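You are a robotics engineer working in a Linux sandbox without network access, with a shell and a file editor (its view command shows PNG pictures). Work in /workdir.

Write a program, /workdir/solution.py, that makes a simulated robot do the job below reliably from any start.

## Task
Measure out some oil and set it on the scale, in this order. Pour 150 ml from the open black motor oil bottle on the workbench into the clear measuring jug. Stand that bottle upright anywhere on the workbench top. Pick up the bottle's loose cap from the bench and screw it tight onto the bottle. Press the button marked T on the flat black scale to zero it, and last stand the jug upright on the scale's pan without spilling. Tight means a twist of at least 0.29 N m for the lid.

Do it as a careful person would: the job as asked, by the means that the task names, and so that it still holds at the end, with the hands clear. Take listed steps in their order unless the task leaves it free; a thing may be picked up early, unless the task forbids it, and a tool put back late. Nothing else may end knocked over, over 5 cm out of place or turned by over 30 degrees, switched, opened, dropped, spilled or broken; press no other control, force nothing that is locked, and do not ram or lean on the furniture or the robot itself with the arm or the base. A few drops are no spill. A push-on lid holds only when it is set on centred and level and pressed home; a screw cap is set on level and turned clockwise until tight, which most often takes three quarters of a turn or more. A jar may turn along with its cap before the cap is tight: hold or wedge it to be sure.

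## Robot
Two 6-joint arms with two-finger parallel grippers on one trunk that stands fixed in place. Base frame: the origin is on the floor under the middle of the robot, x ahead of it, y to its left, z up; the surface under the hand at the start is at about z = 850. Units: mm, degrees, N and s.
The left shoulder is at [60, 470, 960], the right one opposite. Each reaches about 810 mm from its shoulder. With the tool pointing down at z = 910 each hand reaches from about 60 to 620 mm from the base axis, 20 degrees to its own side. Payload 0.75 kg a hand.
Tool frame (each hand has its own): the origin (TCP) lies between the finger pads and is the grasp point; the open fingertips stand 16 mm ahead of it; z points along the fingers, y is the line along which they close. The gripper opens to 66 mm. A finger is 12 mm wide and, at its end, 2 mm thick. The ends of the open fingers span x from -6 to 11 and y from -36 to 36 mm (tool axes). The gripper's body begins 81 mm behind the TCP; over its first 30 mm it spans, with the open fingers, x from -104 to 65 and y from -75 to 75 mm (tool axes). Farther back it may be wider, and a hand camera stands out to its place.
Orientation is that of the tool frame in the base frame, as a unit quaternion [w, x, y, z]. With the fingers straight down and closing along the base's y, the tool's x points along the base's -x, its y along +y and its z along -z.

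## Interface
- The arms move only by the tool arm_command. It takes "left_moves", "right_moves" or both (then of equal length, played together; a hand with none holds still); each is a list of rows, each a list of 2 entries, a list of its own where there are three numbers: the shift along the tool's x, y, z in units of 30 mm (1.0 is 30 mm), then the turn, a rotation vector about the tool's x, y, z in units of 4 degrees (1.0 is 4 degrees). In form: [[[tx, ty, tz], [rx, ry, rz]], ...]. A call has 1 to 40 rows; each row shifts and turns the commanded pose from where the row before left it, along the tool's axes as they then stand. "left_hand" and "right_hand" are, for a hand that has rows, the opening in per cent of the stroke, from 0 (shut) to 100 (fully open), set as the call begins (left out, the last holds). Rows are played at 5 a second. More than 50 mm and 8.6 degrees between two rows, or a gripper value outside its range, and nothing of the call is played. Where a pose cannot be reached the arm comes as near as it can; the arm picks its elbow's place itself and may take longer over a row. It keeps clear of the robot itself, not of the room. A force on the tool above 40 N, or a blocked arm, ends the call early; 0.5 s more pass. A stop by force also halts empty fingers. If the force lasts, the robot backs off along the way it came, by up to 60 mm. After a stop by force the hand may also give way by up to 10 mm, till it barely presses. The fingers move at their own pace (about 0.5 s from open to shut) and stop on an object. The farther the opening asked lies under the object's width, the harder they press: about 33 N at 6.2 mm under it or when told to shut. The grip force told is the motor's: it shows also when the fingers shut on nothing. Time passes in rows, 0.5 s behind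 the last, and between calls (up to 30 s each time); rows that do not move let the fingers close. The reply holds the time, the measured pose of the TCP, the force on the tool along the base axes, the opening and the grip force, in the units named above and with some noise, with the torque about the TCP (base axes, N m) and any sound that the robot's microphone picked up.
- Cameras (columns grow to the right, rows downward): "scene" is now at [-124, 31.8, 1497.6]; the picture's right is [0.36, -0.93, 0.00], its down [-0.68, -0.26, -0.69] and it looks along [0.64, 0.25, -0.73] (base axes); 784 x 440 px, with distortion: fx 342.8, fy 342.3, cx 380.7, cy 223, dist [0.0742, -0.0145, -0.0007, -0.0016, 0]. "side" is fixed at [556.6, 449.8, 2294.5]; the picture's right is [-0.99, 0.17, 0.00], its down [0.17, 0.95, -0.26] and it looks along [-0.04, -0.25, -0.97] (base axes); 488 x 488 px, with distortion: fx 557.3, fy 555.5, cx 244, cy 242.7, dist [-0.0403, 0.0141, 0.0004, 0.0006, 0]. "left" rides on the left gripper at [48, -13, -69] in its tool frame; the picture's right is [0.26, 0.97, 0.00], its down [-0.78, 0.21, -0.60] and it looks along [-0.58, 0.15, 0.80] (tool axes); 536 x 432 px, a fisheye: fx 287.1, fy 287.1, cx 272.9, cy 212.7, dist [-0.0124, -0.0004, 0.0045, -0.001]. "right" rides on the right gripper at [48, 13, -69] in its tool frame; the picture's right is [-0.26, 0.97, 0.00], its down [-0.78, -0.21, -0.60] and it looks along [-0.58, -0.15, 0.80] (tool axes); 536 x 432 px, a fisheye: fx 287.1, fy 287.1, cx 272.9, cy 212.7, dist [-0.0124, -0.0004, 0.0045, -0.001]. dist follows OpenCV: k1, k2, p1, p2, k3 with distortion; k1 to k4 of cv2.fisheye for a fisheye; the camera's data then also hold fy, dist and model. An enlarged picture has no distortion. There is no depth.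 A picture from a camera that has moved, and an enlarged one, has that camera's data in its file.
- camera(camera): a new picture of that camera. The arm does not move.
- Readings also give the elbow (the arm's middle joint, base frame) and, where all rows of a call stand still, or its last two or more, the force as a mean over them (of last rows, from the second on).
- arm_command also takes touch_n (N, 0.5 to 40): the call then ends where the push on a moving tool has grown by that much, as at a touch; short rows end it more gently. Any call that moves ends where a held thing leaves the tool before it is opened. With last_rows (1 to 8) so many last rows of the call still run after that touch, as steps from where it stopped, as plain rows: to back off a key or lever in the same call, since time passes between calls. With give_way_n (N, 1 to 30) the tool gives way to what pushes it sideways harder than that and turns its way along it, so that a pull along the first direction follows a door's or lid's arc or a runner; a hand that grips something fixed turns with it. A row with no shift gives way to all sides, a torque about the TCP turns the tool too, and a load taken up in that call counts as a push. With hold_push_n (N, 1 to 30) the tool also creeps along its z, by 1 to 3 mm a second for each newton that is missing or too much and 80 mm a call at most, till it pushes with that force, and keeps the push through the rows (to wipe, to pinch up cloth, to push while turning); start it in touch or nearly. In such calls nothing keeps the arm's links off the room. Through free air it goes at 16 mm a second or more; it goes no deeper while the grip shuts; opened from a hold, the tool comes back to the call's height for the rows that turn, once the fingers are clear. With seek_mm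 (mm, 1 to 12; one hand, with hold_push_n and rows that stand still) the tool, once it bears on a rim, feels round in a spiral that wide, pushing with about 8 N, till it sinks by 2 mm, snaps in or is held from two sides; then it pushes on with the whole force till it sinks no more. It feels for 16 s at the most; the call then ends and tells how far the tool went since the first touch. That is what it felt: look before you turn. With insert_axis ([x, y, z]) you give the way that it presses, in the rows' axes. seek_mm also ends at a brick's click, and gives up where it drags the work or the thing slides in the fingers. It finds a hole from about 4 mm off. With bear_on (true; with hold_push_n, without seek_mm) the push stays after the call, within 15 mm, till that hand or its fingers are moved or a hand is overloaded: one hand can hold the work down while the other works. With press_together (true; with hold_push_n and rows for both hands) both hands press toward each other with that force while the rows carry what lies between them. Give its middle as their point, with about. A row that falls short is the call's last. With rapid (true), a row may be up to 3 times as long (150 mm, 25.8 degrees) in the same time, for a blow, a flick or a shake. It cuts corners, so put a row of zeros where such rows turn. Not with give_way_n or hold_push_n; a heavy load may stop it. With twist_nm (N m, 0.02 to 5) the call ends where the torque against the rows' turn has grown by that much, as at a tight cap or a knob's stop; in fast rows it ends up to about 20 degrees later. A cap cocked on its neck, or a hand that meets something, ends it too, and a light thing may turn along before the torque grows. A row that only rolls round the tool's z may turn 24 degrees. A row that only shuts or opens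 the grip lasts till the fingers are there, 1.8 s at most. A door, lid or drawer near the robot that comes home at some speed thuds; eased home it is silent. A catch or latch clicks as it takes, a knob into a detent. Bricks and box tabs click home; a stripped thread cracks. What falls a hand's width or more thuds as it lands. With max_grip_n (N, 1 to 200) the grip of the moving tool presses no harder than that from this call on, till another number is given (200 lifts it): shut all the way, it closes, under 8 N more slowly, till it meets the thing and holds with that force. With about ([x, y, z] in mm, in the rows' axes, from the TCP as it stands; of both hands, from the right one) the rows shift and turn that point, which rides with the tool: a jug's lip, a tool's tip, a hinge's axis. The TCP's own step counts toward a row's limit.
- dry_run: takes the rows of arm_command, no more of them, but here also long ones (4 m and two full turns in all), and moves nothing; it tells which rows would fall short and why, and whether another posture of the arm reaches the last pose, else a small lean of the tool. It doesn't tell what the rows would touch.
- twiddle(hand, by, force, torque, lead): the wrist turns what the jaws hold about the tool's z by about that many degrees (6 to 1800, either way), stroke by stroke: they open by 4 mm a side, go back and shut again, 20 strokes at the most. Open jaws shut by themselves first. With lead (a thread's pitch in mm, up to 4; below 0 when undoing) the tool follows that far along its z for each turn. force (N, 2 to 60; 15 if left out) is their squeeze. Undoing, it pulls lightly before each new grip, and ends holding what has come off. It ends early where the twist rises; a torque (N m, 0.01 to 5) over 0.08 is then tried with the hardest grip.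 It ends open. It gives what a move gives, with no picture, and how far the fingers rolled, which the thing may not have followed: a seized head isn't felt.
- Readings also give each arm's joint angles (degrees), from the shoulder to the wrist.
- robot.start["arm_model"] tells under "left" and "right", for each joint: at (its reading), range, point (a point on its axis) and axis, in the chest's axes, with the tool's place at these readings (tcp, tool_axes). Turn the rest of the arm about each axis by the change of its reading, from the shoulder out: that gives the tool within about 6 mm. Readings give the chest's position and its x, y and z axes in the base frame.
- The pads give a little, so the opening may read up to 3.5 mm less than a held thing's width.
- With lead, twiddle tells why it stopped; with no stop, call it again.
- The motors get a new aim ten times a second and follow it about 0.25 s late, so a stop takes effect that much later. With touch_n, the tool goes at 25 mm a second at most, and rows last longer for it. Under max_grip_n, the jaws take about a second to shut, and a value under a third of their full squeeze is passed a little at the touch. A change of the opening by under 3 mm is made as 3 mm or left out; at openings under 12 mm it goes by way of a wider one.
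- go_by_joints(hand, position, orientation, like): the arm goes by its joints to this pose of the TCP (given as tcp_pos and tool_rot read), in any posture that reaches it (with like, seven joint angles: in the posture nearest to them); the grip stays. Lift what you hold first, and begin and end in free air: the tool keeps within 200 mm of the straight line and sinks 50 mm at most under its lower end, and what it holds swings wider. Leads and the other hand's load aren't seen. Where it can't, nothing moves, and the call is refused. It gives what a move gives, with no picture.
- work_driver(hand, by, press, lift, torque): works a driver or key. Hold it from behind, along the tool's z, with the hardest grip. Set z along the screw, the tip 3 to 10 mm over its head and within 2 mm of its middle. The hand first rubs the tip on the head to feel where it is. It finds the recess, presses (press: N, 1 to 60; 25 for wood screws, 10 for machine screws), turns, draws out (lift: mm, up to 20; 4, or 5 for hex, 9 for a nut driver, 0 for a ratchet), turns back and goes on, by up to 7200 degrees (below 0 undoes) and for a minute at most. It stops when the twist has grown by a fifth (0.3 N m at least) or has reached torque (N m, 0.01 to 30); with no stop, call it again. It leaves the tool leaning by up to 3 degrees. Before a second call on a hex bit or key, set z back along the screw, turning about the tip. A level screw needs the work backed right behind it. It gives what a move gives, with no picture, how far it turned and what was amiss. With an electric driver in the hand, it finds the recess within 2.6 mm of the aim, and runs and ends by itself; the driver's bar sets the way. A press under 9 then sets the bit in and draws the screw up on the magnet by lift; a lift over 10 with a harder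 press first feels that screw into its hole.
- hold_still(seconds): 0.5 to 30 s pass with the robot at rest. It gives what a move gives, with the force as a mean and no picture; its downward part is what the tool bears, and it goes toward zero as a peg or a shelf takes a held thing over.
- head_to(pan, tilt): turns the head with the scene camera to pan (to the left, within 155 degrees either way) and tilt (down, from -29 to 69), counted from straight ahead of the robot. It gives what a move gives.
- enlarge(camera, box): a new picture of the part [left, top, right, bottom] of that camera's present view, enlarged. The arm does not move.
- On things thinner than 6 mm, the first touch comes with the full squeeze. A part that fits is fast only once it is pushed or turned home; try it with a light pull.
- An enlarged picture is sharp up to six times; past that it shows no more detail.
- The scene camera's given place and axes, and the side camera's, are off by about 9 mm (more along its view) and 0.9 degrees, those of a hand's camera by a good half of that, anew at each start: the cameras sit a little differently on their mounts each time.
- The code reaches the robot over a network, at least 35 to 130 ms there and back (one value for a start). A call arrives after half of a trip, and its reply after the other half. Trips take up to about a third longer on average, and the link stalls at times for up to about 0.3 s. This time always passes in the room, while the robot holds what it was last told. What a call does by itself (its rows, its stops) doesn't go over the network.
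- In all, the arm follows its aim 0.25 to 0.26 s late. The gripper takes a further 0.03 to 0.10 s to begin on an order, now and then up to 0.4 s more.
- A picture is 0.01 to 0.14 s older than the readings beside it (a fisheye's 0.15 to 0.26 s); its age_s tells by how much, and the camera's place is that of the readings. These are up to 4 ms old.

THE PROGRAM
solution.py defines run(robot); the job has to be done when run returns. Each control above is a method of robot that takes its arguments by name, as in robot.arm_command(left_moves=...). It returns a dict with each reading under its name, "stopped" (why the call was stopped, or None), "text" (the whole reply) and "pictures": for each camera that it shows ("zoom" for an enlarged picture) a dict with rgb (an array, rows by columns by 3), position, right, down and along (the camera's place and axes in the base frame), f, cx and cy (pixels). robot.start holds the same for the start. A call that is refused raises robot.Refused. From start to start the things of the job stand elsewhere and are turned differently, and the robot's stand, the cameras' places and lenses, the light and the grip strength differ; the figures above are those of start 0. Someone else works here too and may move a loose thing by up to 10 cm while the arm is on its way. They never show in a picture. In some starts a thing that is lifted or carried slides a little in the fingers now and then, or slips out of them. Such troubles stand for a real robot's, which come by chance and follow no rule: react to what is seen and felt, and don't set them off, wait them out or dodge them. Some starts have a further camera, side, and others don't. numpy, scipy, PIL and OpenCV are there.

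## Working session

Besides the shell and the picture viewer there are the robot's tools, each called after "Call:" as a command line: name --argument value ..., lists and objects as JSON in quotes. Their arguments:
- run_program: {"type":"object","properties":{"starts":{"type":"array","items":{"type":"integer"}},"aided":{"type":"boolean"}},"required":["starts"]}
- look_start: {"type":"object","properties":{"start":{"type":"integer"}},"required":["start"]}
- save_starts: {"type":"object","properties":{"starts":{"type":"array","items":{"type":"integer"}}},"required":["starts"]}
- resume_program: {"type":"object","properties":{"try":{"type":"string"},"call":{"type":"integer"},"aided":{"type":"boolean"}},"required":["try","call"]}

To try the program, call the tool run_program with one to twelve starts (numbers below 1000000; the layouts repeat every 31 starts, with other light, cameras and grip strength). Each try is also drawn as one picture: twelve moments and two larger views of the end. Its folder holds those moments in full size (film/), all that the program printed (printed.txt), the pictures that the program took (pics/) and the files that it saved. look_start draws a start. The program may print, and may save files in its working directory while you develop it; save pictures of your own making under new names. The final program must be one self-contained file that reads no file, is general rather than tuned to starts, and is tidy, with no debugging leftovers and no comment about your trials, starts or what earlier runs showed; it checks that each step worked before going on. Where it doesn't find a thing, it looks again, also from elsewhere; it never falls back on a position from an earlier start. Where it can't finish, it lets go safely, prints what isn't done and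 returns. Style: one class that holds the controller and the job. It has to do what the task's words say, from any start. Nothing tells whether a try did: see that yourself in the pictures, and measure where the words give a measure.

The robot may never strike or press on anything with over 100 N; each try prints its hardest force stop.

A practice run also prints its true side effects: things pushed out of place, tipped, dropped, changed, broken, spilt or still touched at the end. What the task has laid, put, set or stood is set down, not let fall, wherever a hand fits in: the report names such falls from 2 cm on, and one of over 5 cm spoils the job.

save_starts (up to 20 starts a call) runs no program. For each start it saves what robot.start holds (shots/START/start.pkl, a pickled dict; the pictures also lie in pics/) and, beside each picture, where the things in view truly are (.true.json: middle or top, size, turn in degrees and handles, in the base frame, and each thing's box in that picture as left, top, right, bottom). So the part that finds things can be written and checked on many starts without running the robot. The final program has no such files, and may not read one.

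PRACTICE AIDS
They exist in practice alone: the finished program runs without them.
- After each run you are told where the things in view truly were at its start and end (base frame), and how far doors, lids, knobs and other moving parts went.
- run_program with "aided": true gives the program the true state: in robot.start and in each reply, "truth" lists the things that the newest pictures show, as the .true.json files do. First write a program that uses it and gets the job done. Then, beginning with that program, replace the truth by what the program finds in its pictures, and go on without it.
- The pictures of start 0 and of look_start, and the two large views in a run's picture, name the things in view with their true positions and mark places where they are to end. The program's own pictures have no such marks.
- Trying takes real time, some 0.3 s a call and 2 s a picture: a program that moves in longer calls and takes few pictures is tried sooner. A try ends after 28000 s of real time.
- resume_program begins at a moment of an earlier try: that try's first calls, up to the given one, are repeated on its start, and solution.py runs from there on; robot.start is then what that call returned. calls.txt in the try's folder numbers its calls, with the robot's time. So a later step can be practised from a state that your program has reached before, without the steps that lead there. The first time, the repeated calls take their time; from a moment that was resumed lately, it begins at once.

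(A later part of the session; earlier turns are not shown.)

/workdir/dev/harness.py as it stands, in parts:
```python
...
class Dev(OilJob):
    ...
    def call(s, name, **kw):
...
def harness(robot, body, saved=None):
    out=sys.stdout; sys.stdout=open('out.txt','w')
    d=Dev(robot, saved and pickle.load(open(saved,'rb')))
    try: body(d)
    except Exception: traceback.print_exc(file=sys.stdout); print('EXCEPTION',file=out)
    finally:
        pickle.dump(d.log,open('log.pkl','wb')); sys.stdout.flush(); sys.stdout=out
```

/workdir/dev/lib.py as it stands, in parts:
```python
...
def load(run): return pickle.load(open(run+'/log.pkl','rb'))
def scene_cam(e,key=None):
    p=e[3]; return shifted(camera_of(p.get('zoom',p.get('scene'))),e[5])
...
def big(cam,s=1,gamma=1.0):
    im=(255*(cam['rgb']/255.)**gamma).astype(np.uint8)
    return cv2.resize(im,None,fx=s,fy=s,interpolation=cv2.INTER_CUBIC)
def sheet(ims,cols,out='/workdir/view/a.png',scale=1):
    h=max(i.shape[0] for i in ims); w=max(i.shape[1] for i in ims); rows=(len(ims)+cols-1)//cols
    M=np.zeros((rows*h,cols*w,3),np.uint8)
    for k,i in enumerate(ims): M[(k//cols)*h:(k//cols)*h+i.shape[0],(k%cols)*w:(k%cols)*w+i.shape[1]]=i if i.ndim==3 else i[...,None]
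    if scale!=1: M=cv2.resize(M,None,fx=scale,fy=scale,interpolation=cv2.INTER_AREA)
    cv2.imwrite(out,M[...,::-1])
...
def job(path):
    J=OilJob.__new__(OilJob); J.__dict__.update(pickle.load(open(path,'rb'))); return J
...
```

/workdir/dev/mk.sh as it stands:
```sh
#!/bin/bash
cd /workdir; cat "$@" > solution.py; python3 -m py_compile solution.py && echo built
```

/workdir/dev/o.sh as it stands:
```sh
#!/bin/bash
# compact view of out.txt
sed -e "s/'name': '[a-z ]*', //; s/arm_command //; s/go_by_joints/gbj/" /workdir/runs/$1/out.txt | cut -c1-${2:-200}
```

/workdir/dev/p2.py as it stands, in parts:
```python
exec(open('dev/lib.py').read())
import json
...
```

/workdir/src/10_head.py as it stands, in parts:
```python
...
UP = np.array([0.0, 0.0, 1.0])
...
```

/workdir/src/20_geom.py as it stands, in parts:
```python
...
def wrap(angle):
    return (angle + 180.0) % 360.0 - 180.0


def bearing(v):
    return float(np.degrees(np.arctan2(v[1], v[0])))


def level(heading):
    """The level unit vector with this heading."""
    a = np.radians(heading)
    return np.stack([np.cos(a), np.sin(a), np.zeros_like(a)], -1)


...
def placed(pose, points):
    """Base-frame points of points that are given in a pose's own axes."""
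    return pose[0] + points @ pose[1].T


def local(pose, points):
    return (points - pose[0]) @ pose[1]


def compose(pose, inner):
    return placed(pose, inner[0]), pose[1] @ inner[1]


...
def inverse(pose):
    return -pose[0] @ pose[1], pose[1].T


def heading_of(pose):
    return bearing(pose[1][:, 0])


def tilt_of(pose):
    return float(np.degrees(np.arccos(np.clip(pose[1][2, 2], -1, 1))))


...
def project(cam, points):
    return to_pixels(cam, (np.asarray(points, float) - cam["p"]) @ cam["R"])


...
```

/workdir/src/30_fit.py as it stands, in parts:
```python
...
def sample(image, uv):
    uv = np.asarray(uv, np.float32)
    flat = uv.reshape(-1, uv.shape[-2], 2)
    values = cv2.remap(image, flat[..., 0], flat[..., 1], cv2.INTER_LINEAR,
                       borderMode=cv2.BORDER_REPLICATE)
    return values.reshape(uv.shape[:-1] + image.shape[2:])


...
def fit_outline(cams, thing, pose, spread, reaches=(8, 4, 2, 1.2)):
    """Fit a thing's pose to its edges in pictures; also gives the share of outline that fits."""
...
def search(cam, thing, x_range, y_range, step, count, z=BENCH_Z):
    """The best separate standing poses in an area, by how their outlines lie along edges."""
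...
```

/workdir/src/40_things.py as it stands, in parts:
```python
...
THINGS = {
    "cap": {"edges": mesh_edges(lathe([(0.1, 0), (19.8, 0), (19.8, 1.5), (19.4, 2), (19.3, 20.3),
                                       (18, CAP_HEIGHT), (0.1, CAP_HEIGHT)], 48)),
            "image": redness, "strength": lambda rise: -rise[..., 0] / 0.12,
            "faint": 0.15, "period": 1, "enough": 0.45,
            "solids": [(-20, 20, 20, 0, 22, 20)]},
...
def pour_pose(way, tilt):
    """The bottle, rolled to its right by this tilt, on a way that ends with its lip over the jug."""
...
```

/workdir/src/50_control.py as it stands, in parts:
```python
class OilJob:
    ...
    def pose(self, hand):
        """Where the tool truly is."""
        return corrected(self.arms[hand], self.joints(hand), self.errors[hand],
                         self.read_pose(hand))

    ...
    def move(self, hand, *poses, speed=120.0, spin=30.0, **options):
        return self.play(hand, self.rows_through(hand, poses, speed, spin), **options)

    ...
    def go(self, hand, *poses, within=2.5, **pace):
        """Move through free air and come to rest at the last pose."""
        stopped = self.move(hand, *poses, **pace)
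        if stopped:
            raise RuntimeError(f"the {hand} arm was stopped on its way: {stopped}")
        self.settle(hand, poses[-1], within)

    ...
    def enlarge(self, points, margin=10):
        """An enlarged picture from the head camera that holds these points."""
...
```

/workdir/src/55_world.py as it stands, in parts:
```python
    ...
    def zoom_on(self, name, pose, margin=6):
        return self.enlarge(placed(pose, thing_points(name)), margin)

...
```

```bash
cd /workdir && dev/o.sh 017_start3 170 | grep -v " l n=[123] p=" | head -70
```

```text
bottle [447.7 527.5 850. ] 171.51147243743915
jug [399.  197.4 850. ] -153.62660769858496
cap [301.5 319.5 850. ] 0.0
scale [351.1 -39.2 850. ] 0.1309371869267433
PLACE [430.9 320.1 850. ] -34.00000000000001
#22 t=128.1 gbj l n=0  p=[ 444.8  528.5 1116.2] q=[ -8.5   7.9  69.   -0.5 104.5   0.1] F=[-15.3, -2.8, -9.9] M=[-0.14, 0.42, -0.08] o=66.0 g=0.1
#23 t=129.0 l n=1  p=[ 447.5  527.8 1118.5] q=[ -8.3   8.   68.4  -0.6 104.3   0.2] F=[-14.9, -0.8, -8.8] M=[0.04, 0.44, 0.0] o=66.0 g=0.1
#26 t=132.4 l n=3  p=[ 452.9  528.  1090. ] q=[-8.2  8.  73.9 -0.6 98.8  0.2] F=[16.0, 2.3, 8.4] M=[-0.05, 0.37, -0.03] o=66.0 g=0.0
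#27 t=133.2 l n=1  p=[ 451.7  527.6 1091.1] q=[-8.2  7.6 74.1 -0.6 98.7  0.5] F=[18.5, 2.8, 7.0] M=[0.02, 0.21, 0.0] o=66.0 g=0.1
#28 t=134.1 l n=1  p=[ 450.5  527.9 1093. ] q=[-8.2  7.3 74.1 -0.6 98.8  0.5] F=[12.3, 0.9, 0.9] M=[0.1, -0.44, 0.02] o=66.0 g=0.0
#29 t=134.9 l n=1  p=[ 448.2  528.1 1098. ] q=[-8.3  6.6 74.2 -0.6 99.   0.5] F=[17.7, 2.7, 8.3] M=[0.07, -0.08, 0.02] o=66.0 g=0.2
#30 t=136.3 l n=3 {'touch_n': 14.0} p=[ 447.1  528.5 1080.6] q=[-8.4  6.4 77.9 -0.6 96.1  0.4] F=[19.0, 2.9, 8.4] M=[-0.04, 0.44, 0.03] o=66.0 g=0.1
#31 t=137.6 l n=2 {'touch_n': 14.0} p=[ 448.2  528.4 1066.5] q=[-8.4  6.3 80.7 -0.6 93.3  0.4] F=[16.8, 2.6, 7.0] M=[-0.04, 0.42, -0.03] o=66.0 g=0.1
#32 t=139.8 l n=6 {'left_hand': 0.0} p=[ 448.   528.4 1065.9] q=[-8.3  6.1 81.  -0.6 92.9  0.4] F=[16.1, 2.5, 7.8] M=[-0.03, 0.55, 0.01] o=32.9 g=29.7
#33 t=141.1 l n=3  p=[ 446.1  527.7 1080.8] q=[-8.3  6.1 78.2 -0.5 95.9  0.4] F=[-4.5, 0.1, -6.6] M=[0.09, -0.44, -0.01] o=32.4 g=28.7
#34 t=142.0 l n=1  p=[ 446.6  528.  1084.2] q=[-8.3  6.1 77.5 -0.5 96.3  0.4] F=[-9.0, -1.6, -14.2] M=[0.09, -0.46, 0.01] o=32.7 g=29.0
#35 t=146.1 l n=16  p=[ 430.4  321.4 1087.7] q=[22.6  7.6 74.8 -1.5 97.3  6.3] F=[-15.9, 7.6, -14.6] M=[-0.16, -0.43, -0.02] o=32.7 g=29.2
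#36 t=146.9 l n=1  p=[ 430.4  319.9 1087.1] q=[22.6  7.7 74.7 -1.2 97.2  6.3] F=[-5.8, 2.0, -2.8] M=[0.27, 0.39, -0.02] o=32.7 g=29.2
#37 t=147.8 l n=1  p=[ 430.9  319.9 1086.8] q=[22.3  7.8 74.7 -0.7 97.1  6.2] F=[-1.1, -0.1, 1.0] M=[0.23, 0.21, 0.08] o=32.7 g=29.0
#38 t=148.7 l n=1  p=[ 430.5  320.  1085.1] q=[22.3  7.8 75.1 -0.6 96.9  6.2] F=[1.5, -1.0, 3.5] M=[0.31, 0.37, 0.02] o=32.7 g=29.2
#39 t=149.7 l n=2  p=[ 431.8  320.3 1080. ] q=[22.2  7.3 76.7 -0.6 94.9  6. ] F=[13.0, -5.6, 21.8] M=[0.36, 0.47, -0.09] o=32.7 g=28.6
#40 t=151.2 l n=4  p=[ 431.   321.  1077.8] q=[22.   6.1 78.7 -0.3 92.9  6. ] F=[12.4, -6.2, 29.0] M=[0.14, 0.03, -0.1] o=32.7 g=29.6
#41 t=152.8 l n=4 {'left_hand': 100.0} p=[ 430.6  320.8 1062.2] q=[22.   7.6 79.7 -0.2 92.9  6.1] F=[0.5, -0.5, 4.5] M=[-0.02, -0.42, -0.03] o=65.8 g=0.1
#42 t=154.5 l n=5  p=[ 429.4  321.2 1118. ] q=[ 22.    9.7  66.1  -0.2 105.2   6.2] F=[-15.9, 6.3, -11.4] M=[-0.04, -0.39, 0.01] o=65.8 g=0.0
TRUTH {'centre': [430.0, 320.0, 961.0], 'yaw': -33.0, 'tilt': 0, 'foot_top_z': [850.0, 1073.0]}
#44 t=155.7 gbj l n=0  p=[ 435.6  318.7 1116.5] q=[ 21.1   4.7  73.4   1.6  94.5 -11.9] F=[16.9, -6.8, 9.7] M=[0.23, 0.34, 0.03] o=65.8 g=0.0
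#45 t=156.6 l n=1  p=[ 431.9  319.1 1125. ] q=[ 21.1   3.3  73.7   2.   94.2 -12.7] F=[15.5, -6.4, 8.1] M=[0.22, 0.32, 0.05] o=65.8 g=0.1
#46 t=157.5 l n=1  p=[ 431.5  319.9 1128.1] q=[ 21.1   2.7  73.8   1.7  93.9 -12.7] F=[17.0, -6.1, 10.9] M=[0.13, 0.47, -0.02] o=65.8 g=0.1
True
[431.5 321.1 850. ] 149.30568085711738
#49 t=163.0 gbj l n=0  p=[ 431.1  322.6 1119.9] q=[ 13.2 -23.9 139.8 -38.6 -29.4  34.1] F=[12.6, -5.2, 1.3] M=[0.27, 0.29, 0.28] o=65.8 g=0.1
#50 t=163.9 l n=1  p=[ 429.   323.4 1126.5] q=[ 13.2 -24.6 139.9 -37.8 -29.9  33.8] F=[12.2, -2.8, 2.5] M=[0.3, 0.3, 0.21] o=65.8 g=0.0
#51 t=164.8 l n=1  p=[ 427.2  324.  1129.9] q=[ 12.8 -25.1 140.  -38.7 -30.5  34.5] F=[12.6, -6.3, 1.8] M=[0.12, 0.33, 0.32] o=65.8 g=0.1
#52 t=166.4 l n=5  p=[ 425.   323.2 1079.9] q=[ 13.3 -18.3 146.9 -27.1 -43.   20.5] F=[0.6, 0.9, 9.3] M=[0.28, 0.35, 0.11] o=65.8 g=0.1
#53 t=167.3 l n=1  p=[ 425.3  322.7 1072.7] q=[ 13.4 -17.5 147.2 -26.8 -43.4  20.2] F=[0.3, -1.0, 5.7] M=[0.01, 0.01, 0.01] o=65.8 g=0.1
#54 t=168.2 l n=1  p=[ 425.7  323.4 1069.4] q=[ 13.1 -17.2 147.3 -27.6 -43.3  20.9] F=[-3.0, 0.2, 1.6] M=[-0.26, -0.35, -0.08] o=65.8 g=0.1
True
#56 t=170.2 l n=3 {'touch_n': 14.0} p=[ 428.7  323.8 1051.7] q=[ 12.7 -13.4 148.4 -25.9 -47.7  17.9] F=[0.9, -1.1, 8.0] M=[0.28, 0.41, 0.07] o=65.8 g=0.0
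#57 t=171.7 l n=3 {'touch_n': 14.0} p=[ 428.1  325.  1029.7] q=[ 13.   -8.9 150.5 -22.5 -53.8  13.8] F=[2.0, -0.7, 8.8] M=[0.27, 0.44, 0.02] o=65.8 g=0.0
#58 t=173.1 l n=3 {'touch_n': 14.0} p=[ 427.9  323.1 1010.5] q=[ 13.6  -4.3 151.5 -20.4 -59.   10.9] F=[1.4, 0.4, 9.0] M=[0.25, 0.4, 0.02] o=65.8 g=0.0
#59 t=174.8 l n=4 {'touch_n': 14.0} p=[427.  321.5 984.8] q=[ 13.4   1.9 152.4 -20.4 -65.2   9.3] F=[3.1, -2.4, 9.9] M=[0.2, 0.41, 0.1] o=65.8 g=0.1
#60 t=176.4 l n=4 {'touch_n': 14.0} p=[426.5 324.8 958.7] q=[ 12.7   9.4 153.1 -19.8 -73.4   6.2] F=[3.5, -2.4, 8.6] M=[0.23, 0.37, -0.07] o=65.8 g=0.1
True
#61 t=177.3 l n=1  p=[426.8 325.3 957.9] q=[ 12.8   9.7 153.1 -19.4 -73.7   6.1] F=[2.8, 1.2, 1.9] M=[-0.18, -0.21, -0.1] o=65.8 g=0.1
#62 t=178.2 l n=1  p=[426.5 324.5 955.6] q=[ 13.    9.7 153.1 -19.3 -73.    6.1] F=[2.8, 2.7, -6.4] M=[-0.21, -0.39, -0.13] o=65.8 g=0.0
#63 t=179.2 l n=1  p=[426.2 323.8 953.9] q=[ 13.2   9.7 153.1 -19.2 -72.6   6.1] F=[1.1, 0.5, -5.0] M=[0.21, 0.32, -0.05] o=65.8 g=0.0
#64 t=181.2 l n=6 {'left_hand': 0.0} p=[426.2 323.4 954.1] q=[ 13.3   9.6 153.1 -19.1 -72.5   6.1] F=[0.4, 2.1, -5.4] M=[-0.24, -0.41, -0.16] o=57.0 g=28.5
TRUTH {'centre': [430.0, 320.0, 962.0], 'yaw': -33.0, 'tilt': 0, 'foot_top_z': [850.0, 1073.0]}
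#66 t=183.2 l n=6  p=[424.2 323.4 990.7] q=[ 13.2  -1.2 152.7 -21.1 -61.3  10.5] F=[-2.1, -1.0, -19.5] M=[-0.2, -0.35, 0.05] o=57.0 g=29.4
#67 t=184.1 l n=1  p=[426.8 323.6 995.8] q=[ 12.9  -1.6 152.2 -21.6 -61.3  10.6] F=[-0.1, -1.1, -19.3] M=[-0.1, -0.12, 0.09] o=57.0 g=29.0
#68 t=184.9 l n=1  p=[ 427.3  324.3 1000. ] q=[ 13.   -2.1 152.1 -21.  -61.4  10.4] F=[-1.0, -2.9, -13.1] M=[0.23, 0.41, 0.16] o=57.0 g=28.8
HELD [-0.1 -1.5  1.7] [ 0.5 -0.2 -2.3] 0.7352579510572363
0.7900000000000006 (array([399. , 197.4, 850. ]), -40, 55)
SNAP lifted at call 69
#70 t=188.5 l n=11  p=[ 515.9  352.5 1062.1] q=[ -1.7   2.6 128.  -54.1 -55.9  37.5] F=[-13.1, -1.8, -1.7] M=[0.19, 0.29, 0.39] o=57.0 g=28.9
#71 t=189.3 l n=1  p=[ 518.3  351.8 1054.1] q=[ -1.6   3.9 127.7 -54.2 -56.   37.5] F=[-14.7, 0.7, -3.8] M=[-0.24, -0.28, -0.21] o=57.0 g=28.9
#72 t=190.2 l n=1  p=[ 520.8  351.6 1051.2] q=[ -1.6   4.3 127.2 -54.8 -55.4  37.8] F=[-13.8, 0.2, -3.2] M=[-0.3, -0.32, -0.18] o=57.0 g=29.2
#74 t=195.9 l n=24  p=[ 481.6  294.2 1038.2] q=[ 10.9   0.  135.5 -38.9 -50.3 -27.3] F=[16.0, -1.3, -11.4] M=[-0.32, -0.18, -0.33] o=57.0 g=29.2
#75 t=196.7 l n=1  p=[ 476.6  294.9 1045.5] q=[ 10.9  -1.6 136.2 -38.8 -50.3 -27.9] F=[16.0, -2.3, -11.0] M=[-0.15, 0.16, 0.01] o=57.0 g=28.6
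#76 t=197.6 l n=1  p=[ 474.3  294.8 1050.1] q=[ 10.9  -2.4 136.4 -39.1 -50.2 -27.9] F=[15.6, -3.8, -12.3] M=[-0.46, -0.15, -0.14] o=57.0 g=29.6
HELD [-0.5  0.4  2.1] [-0.1 -0.2 -1.4] 0.6204271644154482
SNAP tilted at call 77
#78 t=198.8 l n=1  p=[ 474.8  298.2 1051.6] q=[ 10.2  -2.5 136.5 -39.4 -50.8 -29.6] F=[10.6, -4.0, -5.2] M=[0.08, 0.51, 0.31] o=57.0 g=28.8
#81 t=201.5 l n=1  p=[ 474.4  298.9 1051.4] q=[ 10.1  -2.5 136.6 -39.5 -51.  -31.9] F=[1.2, -2.9, -2.0] M=[0.11, 0.5, 0.25] o=57.0 g=29.1
#84 t=204.2 l n=1  p=[ 474.5  298.9 1051. ] q=[ 10.1  -2.4 136.6 -39.5 -51.2 -33.7] F=[-7.8, -0.1, 2.2] M=[0.23, 0.55, 0.2] o=57.0 g=28.9
#87 t=206.9 l n=1  p=[ 476.2  300.  1046.9] q=[  9.9  -1.8 136.6 -39.3 -51.3 -36. ] F=[-11.5, 2.9, -2.0] M=[-0.39, -0.13, -0.2] o=57.0 g=28.6
#90 t=209.5 l n=1  p=[ 478.6  302.  1044.7] q=[  9.5  -1.3 136.3 -39.6 -51.3 -37.9] F=[-12.8, 0.3, -0.9] M=[0.05, 0.57, 0.34] o=57.0 g=29.2
#93 t=212.4 l n=1  p=[ 479.4  302.8 1046. ] q=[  9.1  -1.1 136.  -40.5 -51.8 -39.6] F=[-12.5, 1.8, 1.3] M=[0.25, 0.51, 0.18] o=57.0 g=29.0
#96 t=215.0 l n=1  p=[ 480.3  302.9 1047.3] q=[  9.1  -1.  135.9 -40.2 -51.9 -41.6] F=[-8.1, 2.2, 0.2] M=[0.2, 0.51, 0.13] o=57.0 g=28.8
#99 t=217.7 l n=1  p=[ 480.7  302.8 1047.6] q=[  9.1  -1.  135.8 -40.1 -52.  -43.2] F=[-5.4, 1.8, -3.4] M=[-0.46, -0.15, -0.14] o=57.0 g=29.3
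```

```bash
cd /workdir && cat > dev/v10.py <<'E'
exec(open('dev/lib.py').read())
L=[e for e in load(sys.argv[1]) if e[1].startswith(('pour','after'))]
ims=[]
for e in L[int(sys.argv[2])::int(sys.argv[3])]:
    im=big(scene_cam(e),1,0.7)[:,190:590].copy(); cv2.putText(im,f"{e[1]} t={e[2]['time_s']}",(5,20),0,0.6,(255,255,0),2); ims.append(im)
sheet(ims,4)
E
python3 dev/v10.py runs/017_start3 3 2
```

```text
(no output)
```

View /workdir/view/a.png

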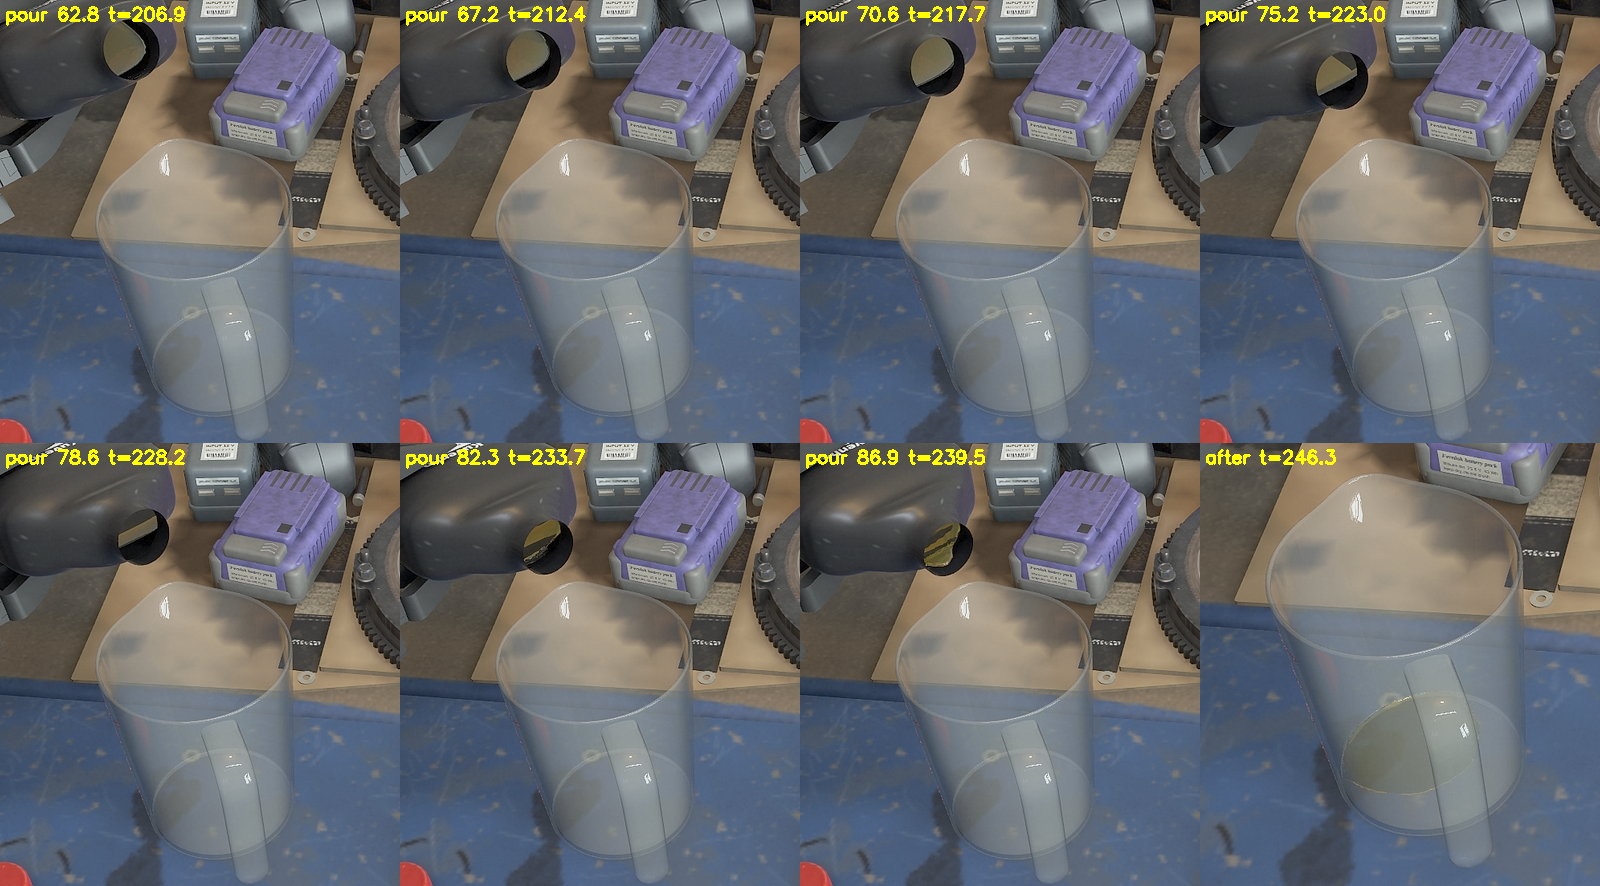

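```bash
cd /workdir && cat > dev/v10.py <<'E'
exec(open('dev/lib.py').read())
L=[e for e in load(sys.argv[1]) if e[1].startswith(('pour','after'))]
ims=[]
for e in L[int(sys.argv[2])::int(sys.argv[3])]:
    im=big(scene_cam(e),1,0.7)[:,190:590].copy(); im=cv2.resize(im,None,fx=1.3,fy=1.3,interpolation=cv2.INTER_CUBIC); cv2.putText(im,f"{e[1]} t={e[2]['time_s']}",(5,20),0,0.6,(255,255,0),2); ims.append(im)
sheet(ims,3)
E
python3 dev/v10.py runs/017_start3 -3 1; dev/o.sh 017_start3 170 | tail -8; cat runs/017_start3/printed.txt | tail -5; ls runs/017_start3
```

```text
#108 t=225.6 l n=1  p=[ 481.4  304.2 1045.6] q=[  8.9  -0.6 135.8 -40.1 -52.5 -49.6] F=[2.7, 0.4, -1.2] M=[-0.3, -0.2, -0.3] o=57.0 g=29.4
#111 t=228.2 l n=1  p=[ 481.3  305.  1043.8] q=[  8.6  -0.5 135.9 -40.7 -52.3 -51.2] F=[-2.3, 0.5, -2.6] M=[-0.48, -0.19, -0.13] o=57.0 g=29.8
#114 t=231.1 l n=1  p=[ 481.8  305.2 1043.3] q=[  8.8  -0.5 135.9 -40.1 -52.  -54. ] F=[1.9, 0.1, -1.0] M=[0.17, 0.36, 0.06] o=57.0 g=29.0
#117 t=233.7 l n=1  p=[ 481.6  304.8 1042.7] q=[  8.8  -0.5 135.9 -40.4 -52.  -55.1] F=[-0.1, 0.0, -10.6] M=[-0.48, -0.15, -0.14] o=57.0 g=28.8
#120 t=236.6 l n=2  p=[ 481.6  304.6 1043.7] q=[  8.8  -0.7 135.8 -40.6 -51.7 -56.8] F=[1.8, -1.2, -17.4] M=[-0.46, -0.19, -0.13] o=57.0 g=29.0
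#123 t=239.5 l n=2  p=[ 480.3  304.6 1050.9] q=[  8.8  -1.8 135.6 -41.2 -51.1 -58.3] F=[1.2, 1.4, -17.3] M=[-0.45, -0.18, -0.11] o=57.0 g=29.5
#126 t=242.3 l n=1  p=[ 480.6  304.3 1053.9] q=[  8.9  -2.  135.5 -41.1 -51.1 -60.2] F=[2.4, 2.3, -14.8] M=[0.01, 0.0, -0.14] o=57.0 g=28.9
#129 t=246.3 l n=8  p=[ 480.3  303.4 1055.8] q=[  8.8  -2.2 135.3 -41.7 -51.  -21.4] F=[-0.3, -1.2, -6.6] M=[0.15, 0.31, 0.13] o=57.0 g=28.6
calls.txt
film
film.png
lifted.pkl
log.pkl
out.txt
pics
printed.txt
solution.py
tilted.pkl
```

View /workdir/view/a.png

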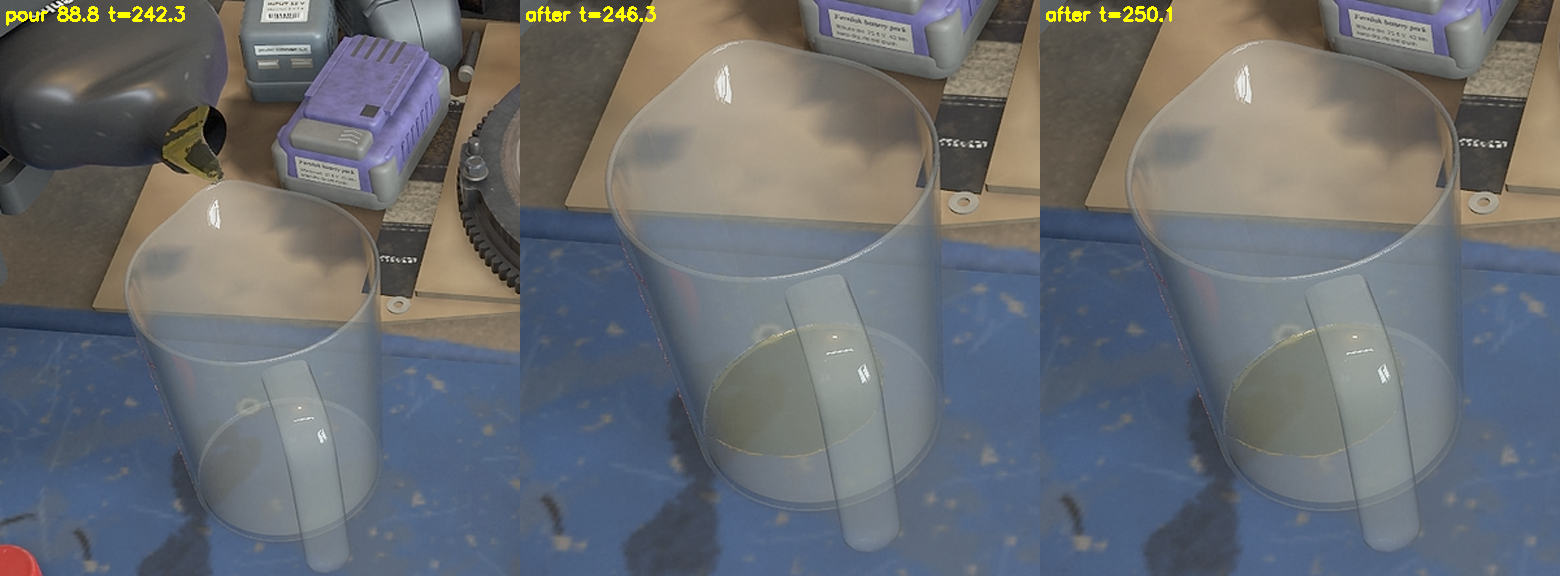

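```bash
cd /workdir && python3 - <<'E'
exec(open('dev/lib.py').read())
L=load('runs/017_start3'); print(L[-1][4]['measuring jug'], L[-1][4]['motor oil bottle']); print([k for k in L[-1][4]]); print(L[-1][2].keys()); print(L[-1][2]['text'])
E
cat > dev/e11.py <<'E'
def body(d):
    h='left'; way=d.way; inv=inverse(d.inhand); pp=lambda t: compose(pour_pose(way,t),inv); Jg=d.things['jug']
    d.go(h,pp(70),pp(84),speed=60,spin=10)
    def shot():
        P=compose(d.pose(h),d.inhand); d.tag='pour %.1f'%tilt_of(P); d.enlarge([Jg[0]-UP*45,Jg[0]+UP*200],4)
    for t,n in((87,2),(89,4),(91,6),(93,8)):
        d.move(h,pp(t),speed=60,spin=12)
        for i in range(n): shot(); d.call('hold_still',seconds=1.0)
    d.move(h,pp(75),spin=25); d.tag='after'; d.zoom_on('jug',Jg); d.call('hold_still',seconds=3); d.zoom_on('jug',Jg); d.enlarge([Jg[0]-UP*45,Jg[0]+UP*70],4)
def run(robot): harness(robot, body, '/workdir/runs/017_start3/tilted.pkl')
E
grep -n "" runs/017_start3/calls.txt | sed -n '140,146p'; dev/mk.sh src/*.py dev/harness.py dev/e11.py
```

```text
{'name': 'measuring jug', 'centre': [385.0, 191.0, 922.0], 'size': [173.0, 120.0, 145.0], 'yaw': -153.0, 'tilt': 0, 'foot_top_z': [850.0, 995.0], 'handles': [[313.0, 155.0, 930.0]]} {'name': 'motor oil bottle', 'centre': [481.0, 296.0, 1063.0], 'size': [117.0, 58.0, 223.0], 'yaw': -41.0, 'tilt': 51, 'foot_top_z': [969.0, 1156.0]}
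['motor oil bottle', 'measuring jug', 'parts scale tare button', 'parts scale pan', 'lid', 'spare purple pack release button', 'battery terminal clamp', 'terminal clamp bolt', 'red box flap', 'round cream release button', 'plastic tag', 'small washer', 'vice jaw', 'vice screw bar', 'spare cover bolt', 'purple battery pack release button', 'black card end', 'cover bolt', 'parts scale', 'flattened wiper sleeve', 'purple battery pack', 'grey voltage converter', 'flywheel', 'workbench top', 'steel parts dish', 'pressure plate', 'cardboard sheet', 'dusty battery pack', 'black wire offcut', 'spare purple pack', 'ratchet', 'black battery pack']
dict_keys(['stopped', 'text', 'time_s', 'left_tcp_pos', 'left_tool_rot', 'left_contact_force', 'left_moment', 'left_opening', 'left_grasp_force', 'left_joint angles', 'left_elbow', 'right_tcp_pos', 'right_tool_rot', 'right_contact_force', 'right_moment', 'right_opening', 'right_grasp_force', 'right_joint angles', 'right_elbow', 'chest position', 'chest axes', 'head pan, tilt', 'taken', '3.37 times; it has an f, cx and cy of its own', '3.38 times; it has an f, cx and cy of its own', '3.39 times; it has an f, cx and cy of its own', '3.44 times; it has an f, cx and cy of its own', 'left_mean force', 'right_mean force', '4.38 times; it has an f, cx and cy of its own', '4.31 times; it has an f, cx and cy of its own', '4.58 times; it has an f, cx and cy of its own', '4.17 times; it has an f, cx and cy of its own', '4.82 times; it has an f, cx and cy of its own', '4.92 times; it has an f, cx and cy of its own', '4.75 times; it has an f, cx and cy of its own', '4.95 times; it has an f, cx and cy of its own', '6.02 times; it has an f, cx and cy of its own', '6.21 times; it has an f, cx and cy of its own', '6.00 times; it has an f, cx and cy of its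 own', '6.09 times; it has an f, cx and cy of its own', '4.51 times; it has an f, cx and cy of its own', '5.48 times; it has an f, cx and cy of its own', '5.63 times; it has an f, cx and cy of its own', '5.14 times; it has an f, cx and cy of its own', "left joints allow a turn about the tool's z of", '4.35 times; it has an f, cx and cy of its own', '4.73 times; it has an f, cx and cy of its own', '5.22 times; it has an f, cx and cy of its own', '4.00 times; it has an f, cx and cy of its own'])
5.22 times; it has an f, cx and cy of its own
140:140 195.9 s arm_command
141:141 196.7 s arm_command
142:142 197.6 s arm_command
143:143 197.7 s enlarge
144:144 198.8 s arm_command
145:145 199.0 s enlarge
146:146 200.6 s hold_still
built
```

Call:
resume_program --try "017_start3" --call 143 --aided true

```text
start 3: the program ran to its end; ended at 252 s after 53 calls; force stops 0; side effects: oil tipped; oil is still touched; picture: runs/018_start3/film.png
truly, at the start (base frame, mm): motor oil bottle middle [447.0, 528.0, 961.0], turned -9.0 degrees; measuring jug middle [385.0, 191.0, 922.0], turned -153.0 degrees; parts scale tare button middle [264.0, -95.0, 869.0], slid to -0.0 (shut 0.0, open 2.0); parts scale pan top [368.0, -40.0, 868.0], turned -90.0 degrees; lid middle [300.0, 320.0, 861.0], turned -90.0 degrees; spare purple pack release button middle [553.0, -652.0, 892.0], slid to -0.0 (shut 0.0, open 3.0); battery terminal clamp middle [582.0, -408.0, 859.0], turned -98.0 degrees; terminal clamp bolt middle [581.0, -388.0, 861.0], turned to -0.0 degrees (shut 0.0, open 720.0); red box flap middle [577.0, -390.0, 851.0], turned -90.0 degrees; round cream release button middle [624.0, -386.0, 900.0], slid to -0.0 (shut 0.0, open 4.0); plastic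 tag middle [531.0, -269.0, 851.0], turned -90.0 degrees; small washer middle [524.0, 160.0, 853.0], turned -90.0 degrees
truly, at the end (base frame, mm): motor oil bottle middle [478.0, 299.0, 1062.0], turned -40.0 degrees; measuring jug middle [385.0, 191.0, 922.0], turned -153.0 degrees; workbench top top [730.0, -170.0, 850.0], turned -90.0 degrees; parts scale tare button middle [264.0, -95.0, 869.0], slid to -0.0 (shut 0.0, open 2.0); parts scale pan top [368.0, -40.0, 868.0], turned -90.0 degrees; purple battery pack release button middle [623.0, 216.0, 895.0], slid to -0.0 (shut 0.0, open 3.0); small washer middle [524.0, 160.0, 853.0], turned -90.0 degrees; black card end middle [565.0, 168.0, 853.0], turned to 0.0 degrees (shut 0.0, open 150.0); lid middle [300.0, 320.0, 861.0], turned -90.0 degrees; cover bolt middle [609.0, 125.0, 884.0], turned -90.0 degrees; purple battery pack middle [669.0, 206.0, 878.0], turned -102.0 degrees; flattened wiper sleeve middle [630.0, 166.0, 853.0], turned -90.0 degrees; cover bolt middle [520.0, 36.0, 884.0], turned -90.0 degrees; grey voltage converter middle [746.0, 271.0, 881.0], turned -82.0 degrees; black card end middle [697.0, 165.0, 853.0], turned to 0.0 degrees (shut 0.0, open 150.0); spare cover bolt middle [530.0, 590.0, 863.0], turned -90.0 degrees
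truly, parts that move: parts scale tare button slides from 0 (shut) to 2 (open) mm: -0 at the start, -0 to -0 on the way, -0 at the end; spare purple pack release button slides from 0 (shut) to 3 (open) mm: -0 at the start, -0 to -0 on the way, -0 at the end; terminal clamp bolt turns from 0 (shut) to 720 (open) degrees: -0 at the start, -0 to -0 on the way, -0 at the end; round cream release button slides from 0 (shut) to 4 (open) mm: -0 at the start, -0 to -0 on the way, -0 at the end; vice jaw slides from 0 (shut) to 80 (open) mm: 0 at the start, 0 to 0 on the way, 0 at the end; vice screw bar turns from 0 (shut) to 200 (open) degrees: 0 at the start, 0 to 0 on the way, 0 at the end; purple battery pack release button slides from 0 (shut) to 3 (open) mm: -0 at the start, -0 to -0 on the way, -0 at the end; black card end turns from 0 (shut) to 150 (open) degrees: 0 at the start, 0 to 0 on the way, 0 at the end
```

```bash
cd /workdir && cat > dev/v10.py <<'E'
exec(open('dev/lib.py').read())
L=[e for e in load(sys.argv[1]) if e[1].startswith(('pour','after'))]
ims=[]
for e in L[int(sys.argv[2])::int(sys.argv[3])]:
    im=big(scene_cam(e),1,0.7)[:,240:540].copy(); cv2.putText(im,f"{e[1]} t={e[2]['time_s']}",(5,20),0,0.6,(255,255,0),2); ims.append(im)
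sheet(ims,6)
E
python3 dev/v10.py runs/018_start3 0 2
```

```text
(no output)
```

View /workdir/view/a.png

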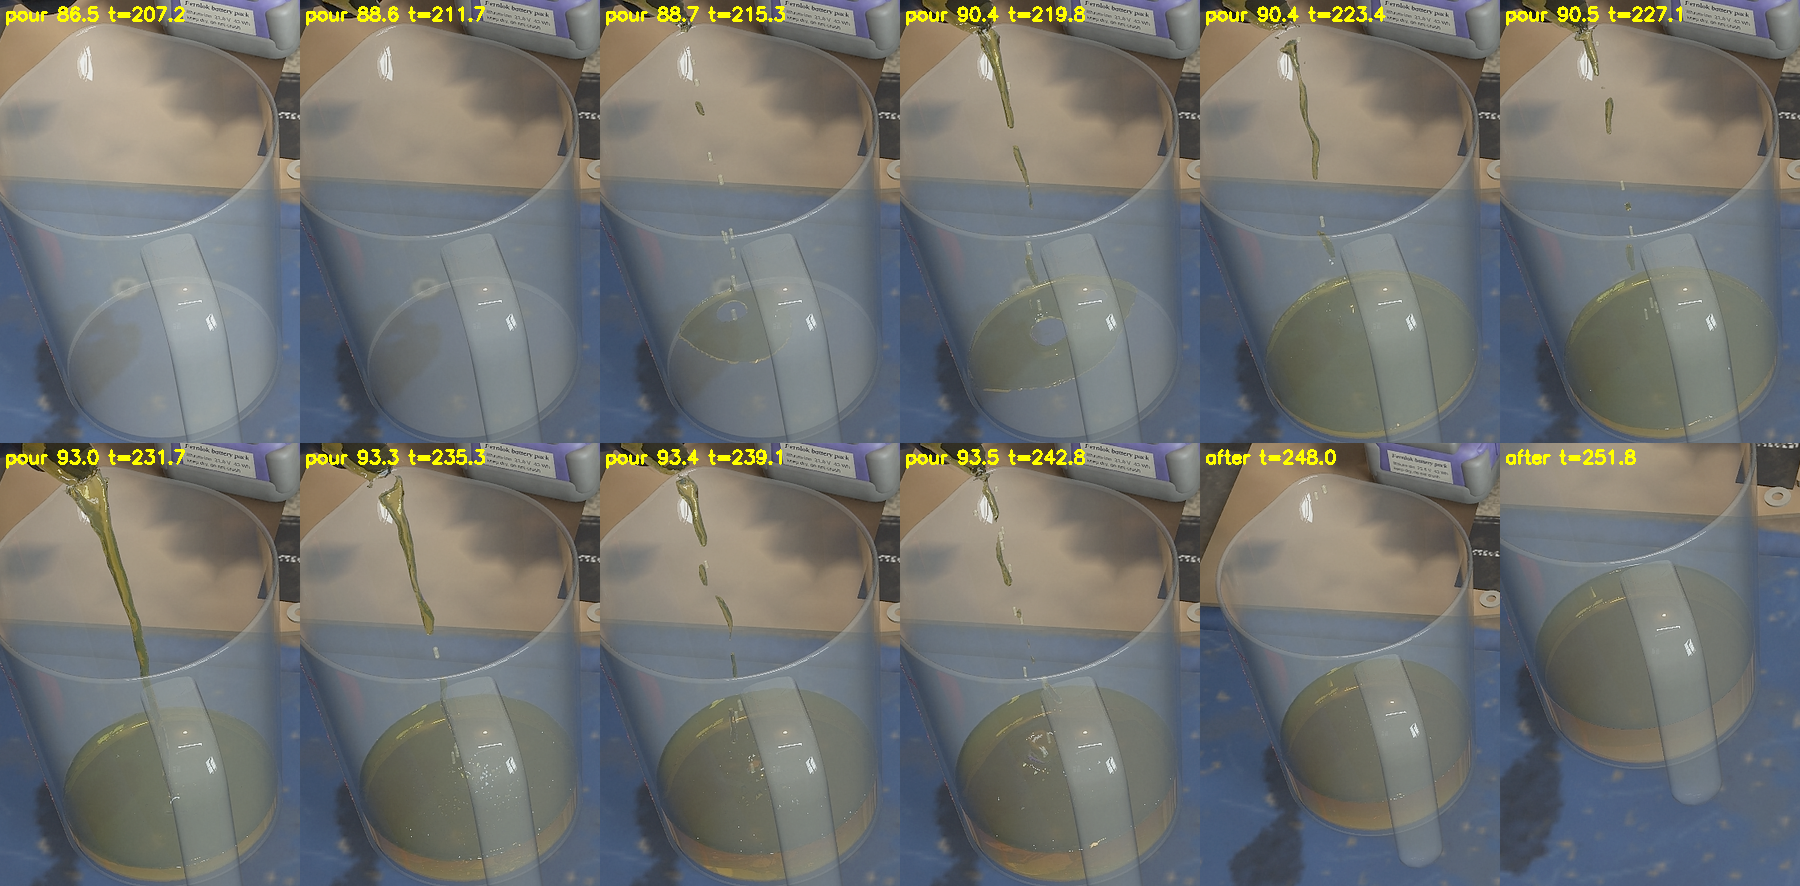

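```bash
cd /workdir && for r in 016_start3 017_start3 018_start3; do ls -l --time-style=full-iso runs/$r | awk '{print $7,$9}' | cut -c1-8,19- | tr '\n' ' '; echo; done; ls -l --time-style=full-iso runs/018_start3/pics | awk '{print $7,$9}' | cut -c1-8,19- | grep png | tail -26 | tr '\n' ' '; ls -l --time-style=full-iso dev/e9.py dev/e10.py dev/e11.py dev/v10.py
```

```text
  00:00:00 calls.txt 01:37:02 film 00:00:00 film.png 01:36:49 log.pkl 01:36:49 out.txt 01:36:44 pics 01:35:27 printed.txt 01:35:27 solution.py 
  00:00:00 calls.txt 02:07:12 film 00:00:00 film.png 02:01:24 lifted.pkl 02:06:37 log.pkl 02:06:37 out.txt 02:06:37 pics 01:59:18 printed.txt 01:59:18 solution.py 02:01:44 tilted.pkl 
  00:00:00 calls.txt 03:00:47 film 00:00:00 film.png 03:00:10 log.pkl 03:00:10 out.txt 03:00:10 pics 02:41:10 printed.txt 02:41:09 solution.py 
00:00:00 174_zoom.png 00:00:00 180_zoom.png 00:00:00 183_zoom.png 00:00:00 186_zoom.png 00:00:00 188_zoom.png 00:00:00 190_zoom.png 00:00:00 192_zoom.png 00:00:00 195_zoom.png 00:00:00 198_zoom.png 00:00:00 200_zoom.png 00:00:00 202_zoom.png 00:00:00 204_zoom.png 00:00:00 206_zoom.png 00:00:00 209_zoom.png 00:00:00 212_zoom.png 00:00:00 214_zoom.png 00:00:00 216_zoom.png 00:00:00 218_zoom.png 00:00:00 220_zoom.png 00:00:00 222_zoom.png 00:00:00 224_zoom.png 00:00:00 228_zoom.png 00:00:00 230_zoom.png 00:00:00 231_zoom.png -rw-r--r-- 1 agent agent 1853 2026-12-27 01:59:02.351499441 +0000 dev/e10.py
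-rw-r--r-- 1 agent agent  680 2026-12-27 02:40:35.382914273 +0000 dev/e11.py
-rw-r--r-- 1 agent agent 1679 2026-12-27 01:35:14.723499441 +0000 dev/e9.py
-rw-r--r-- 1 agent agent  308 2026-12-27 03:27:55.379499441 +0000 dev/v10.py
```

```bash
cd /workdir && cat > dev/v11.py <<'E'
exec(open('dev/lib.py').read())
J=job('runs/017_start3/tilted.pkl'); jug=J.things['jug']
L=[e for e in load('runs/018_start3') if e[1].startswith(('pour','after'))]
ref=scene_cam(L[0]); 
p,s=fit_outline([scene_cam(L[-3])],THINGS['jug'],jug,[3,3,0,0,0,3],(3,2,1.2)); print(local(jug,p[0]),s)
cam=scene_cam(L[-1]); hd=bearing(jug[0]-cam['p'])
A=np.arange(-180,180,1.); Z=np.arange(45,-10,-0.2)
def unroll(cam,dr=0):
    r=48.8+(Z-1.5)*10.3/143.5-1.5+dr
    P=jug[0]+level(hd+A)[None]*r[:,None,None]+Z[:,None,None]*UP
    return sample(cam['rgb'].astype(np.float32),project(cam,P))
ims=[]
for e in (L[0],L[8],L[12],L[-3],L[-1]):
    im=unroll(scene_cam(e)); im=(255*(im/255)**0.7).astype(np.uint8); im=cv2.resize(im,None,fx=2,fy=1)
    for z in range(0,45,10): y=int((45-z)/0.2); cv2.line(im,(0,y),(30,y),(255,0,0),1); cv2.line(im,(345,y),(375,y),(255,0,0),1)
    ims.append(im)
ims.append(cv2.resize(big(cam,1,0.7)[100:375,212:572],None,fx=2,fy=2,interpolation=cv2.INTER_CUBIC)[120:395])
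sheet(ims,2)
E
python3 dev/v11.py
```

```text
[0.04 0.02 0.  ] 0.7056361553011884
```

View /workdir/view/a.png

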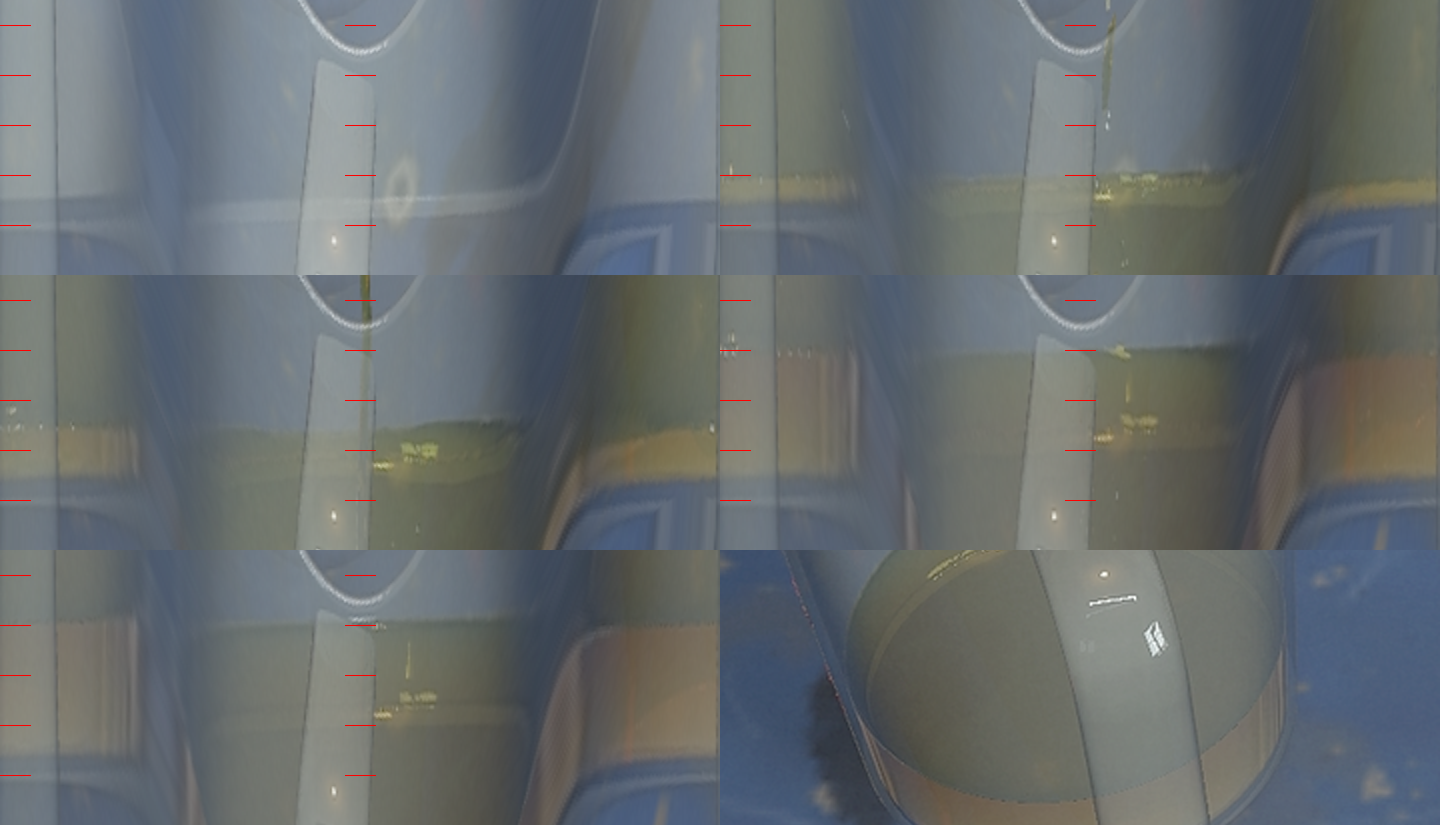

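```bash
cd /workdir && cat > dev/v12.py <<'E'
exec(open('dev/lib.py').read())
A=np.arange(-180,180,0.5); Z=np.arange(150,-2,-0.25); ims=[]
for r in ('013_start7','013_start14','013_start17','013_start20','013_start22','013_start23','013_start25'):
    e=[e for e in load('runs/'+r) if e[1]=='jug'][0]; cam=scene_cam(e); t=e[4]['measuring jug']
    c=np.array(t['centre'])-14*level(t['yaw'])
    best=search(cam,THINGS['jug'],(c[0]-15,c[0]+15),(c[1]-15,c[1]+15),1.5,1)[0]
    jug,s=fit_outline([cam],THINGS['jug'],best,[10,10,0,0,0,10],(5,3,2,1.2))
    view=wrap(bearing(cam['p']-jug[0])-heading_of(jug)); print(r,round(s,2),round(view))
    rr=48.8+(Z-1.5)*10.3/143.5
    for a0 in (90,-90):
        if abs(wrap(view-a0))<50:
            P=placed(jug,level(a0+np.arange(-45,45,0.3))[None]*rr[:,None,None]+Z[:,None,None]*UP)
            im=sample(cam['rgb'].astype(np.float32),project(cam,P)); im=(255*(im/255)**0.7).astype(np.uint8)
            for z in range(0,150,10): y=int((150-z)/0.25); cv2.line(im,(0,y),(12,y),(0,255,0),1); cv2.putText(im,str(z),(14,y+4),0,0.35,(0,255,0))
            cv2.putText(im,f'{a0}',(200,12),0,0.5,(0,255,0)); ims.append(im)
sheet(ims,6)
E
python3 dev/v12.py
```

```text
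013_start7 0.7 32
013_start14 0.74 -53
013_start17 0.67 12
013_start20 0.7 177
013_start22 0.64 -168
013_start23 0.64 113
013_start25 0.75 37
```

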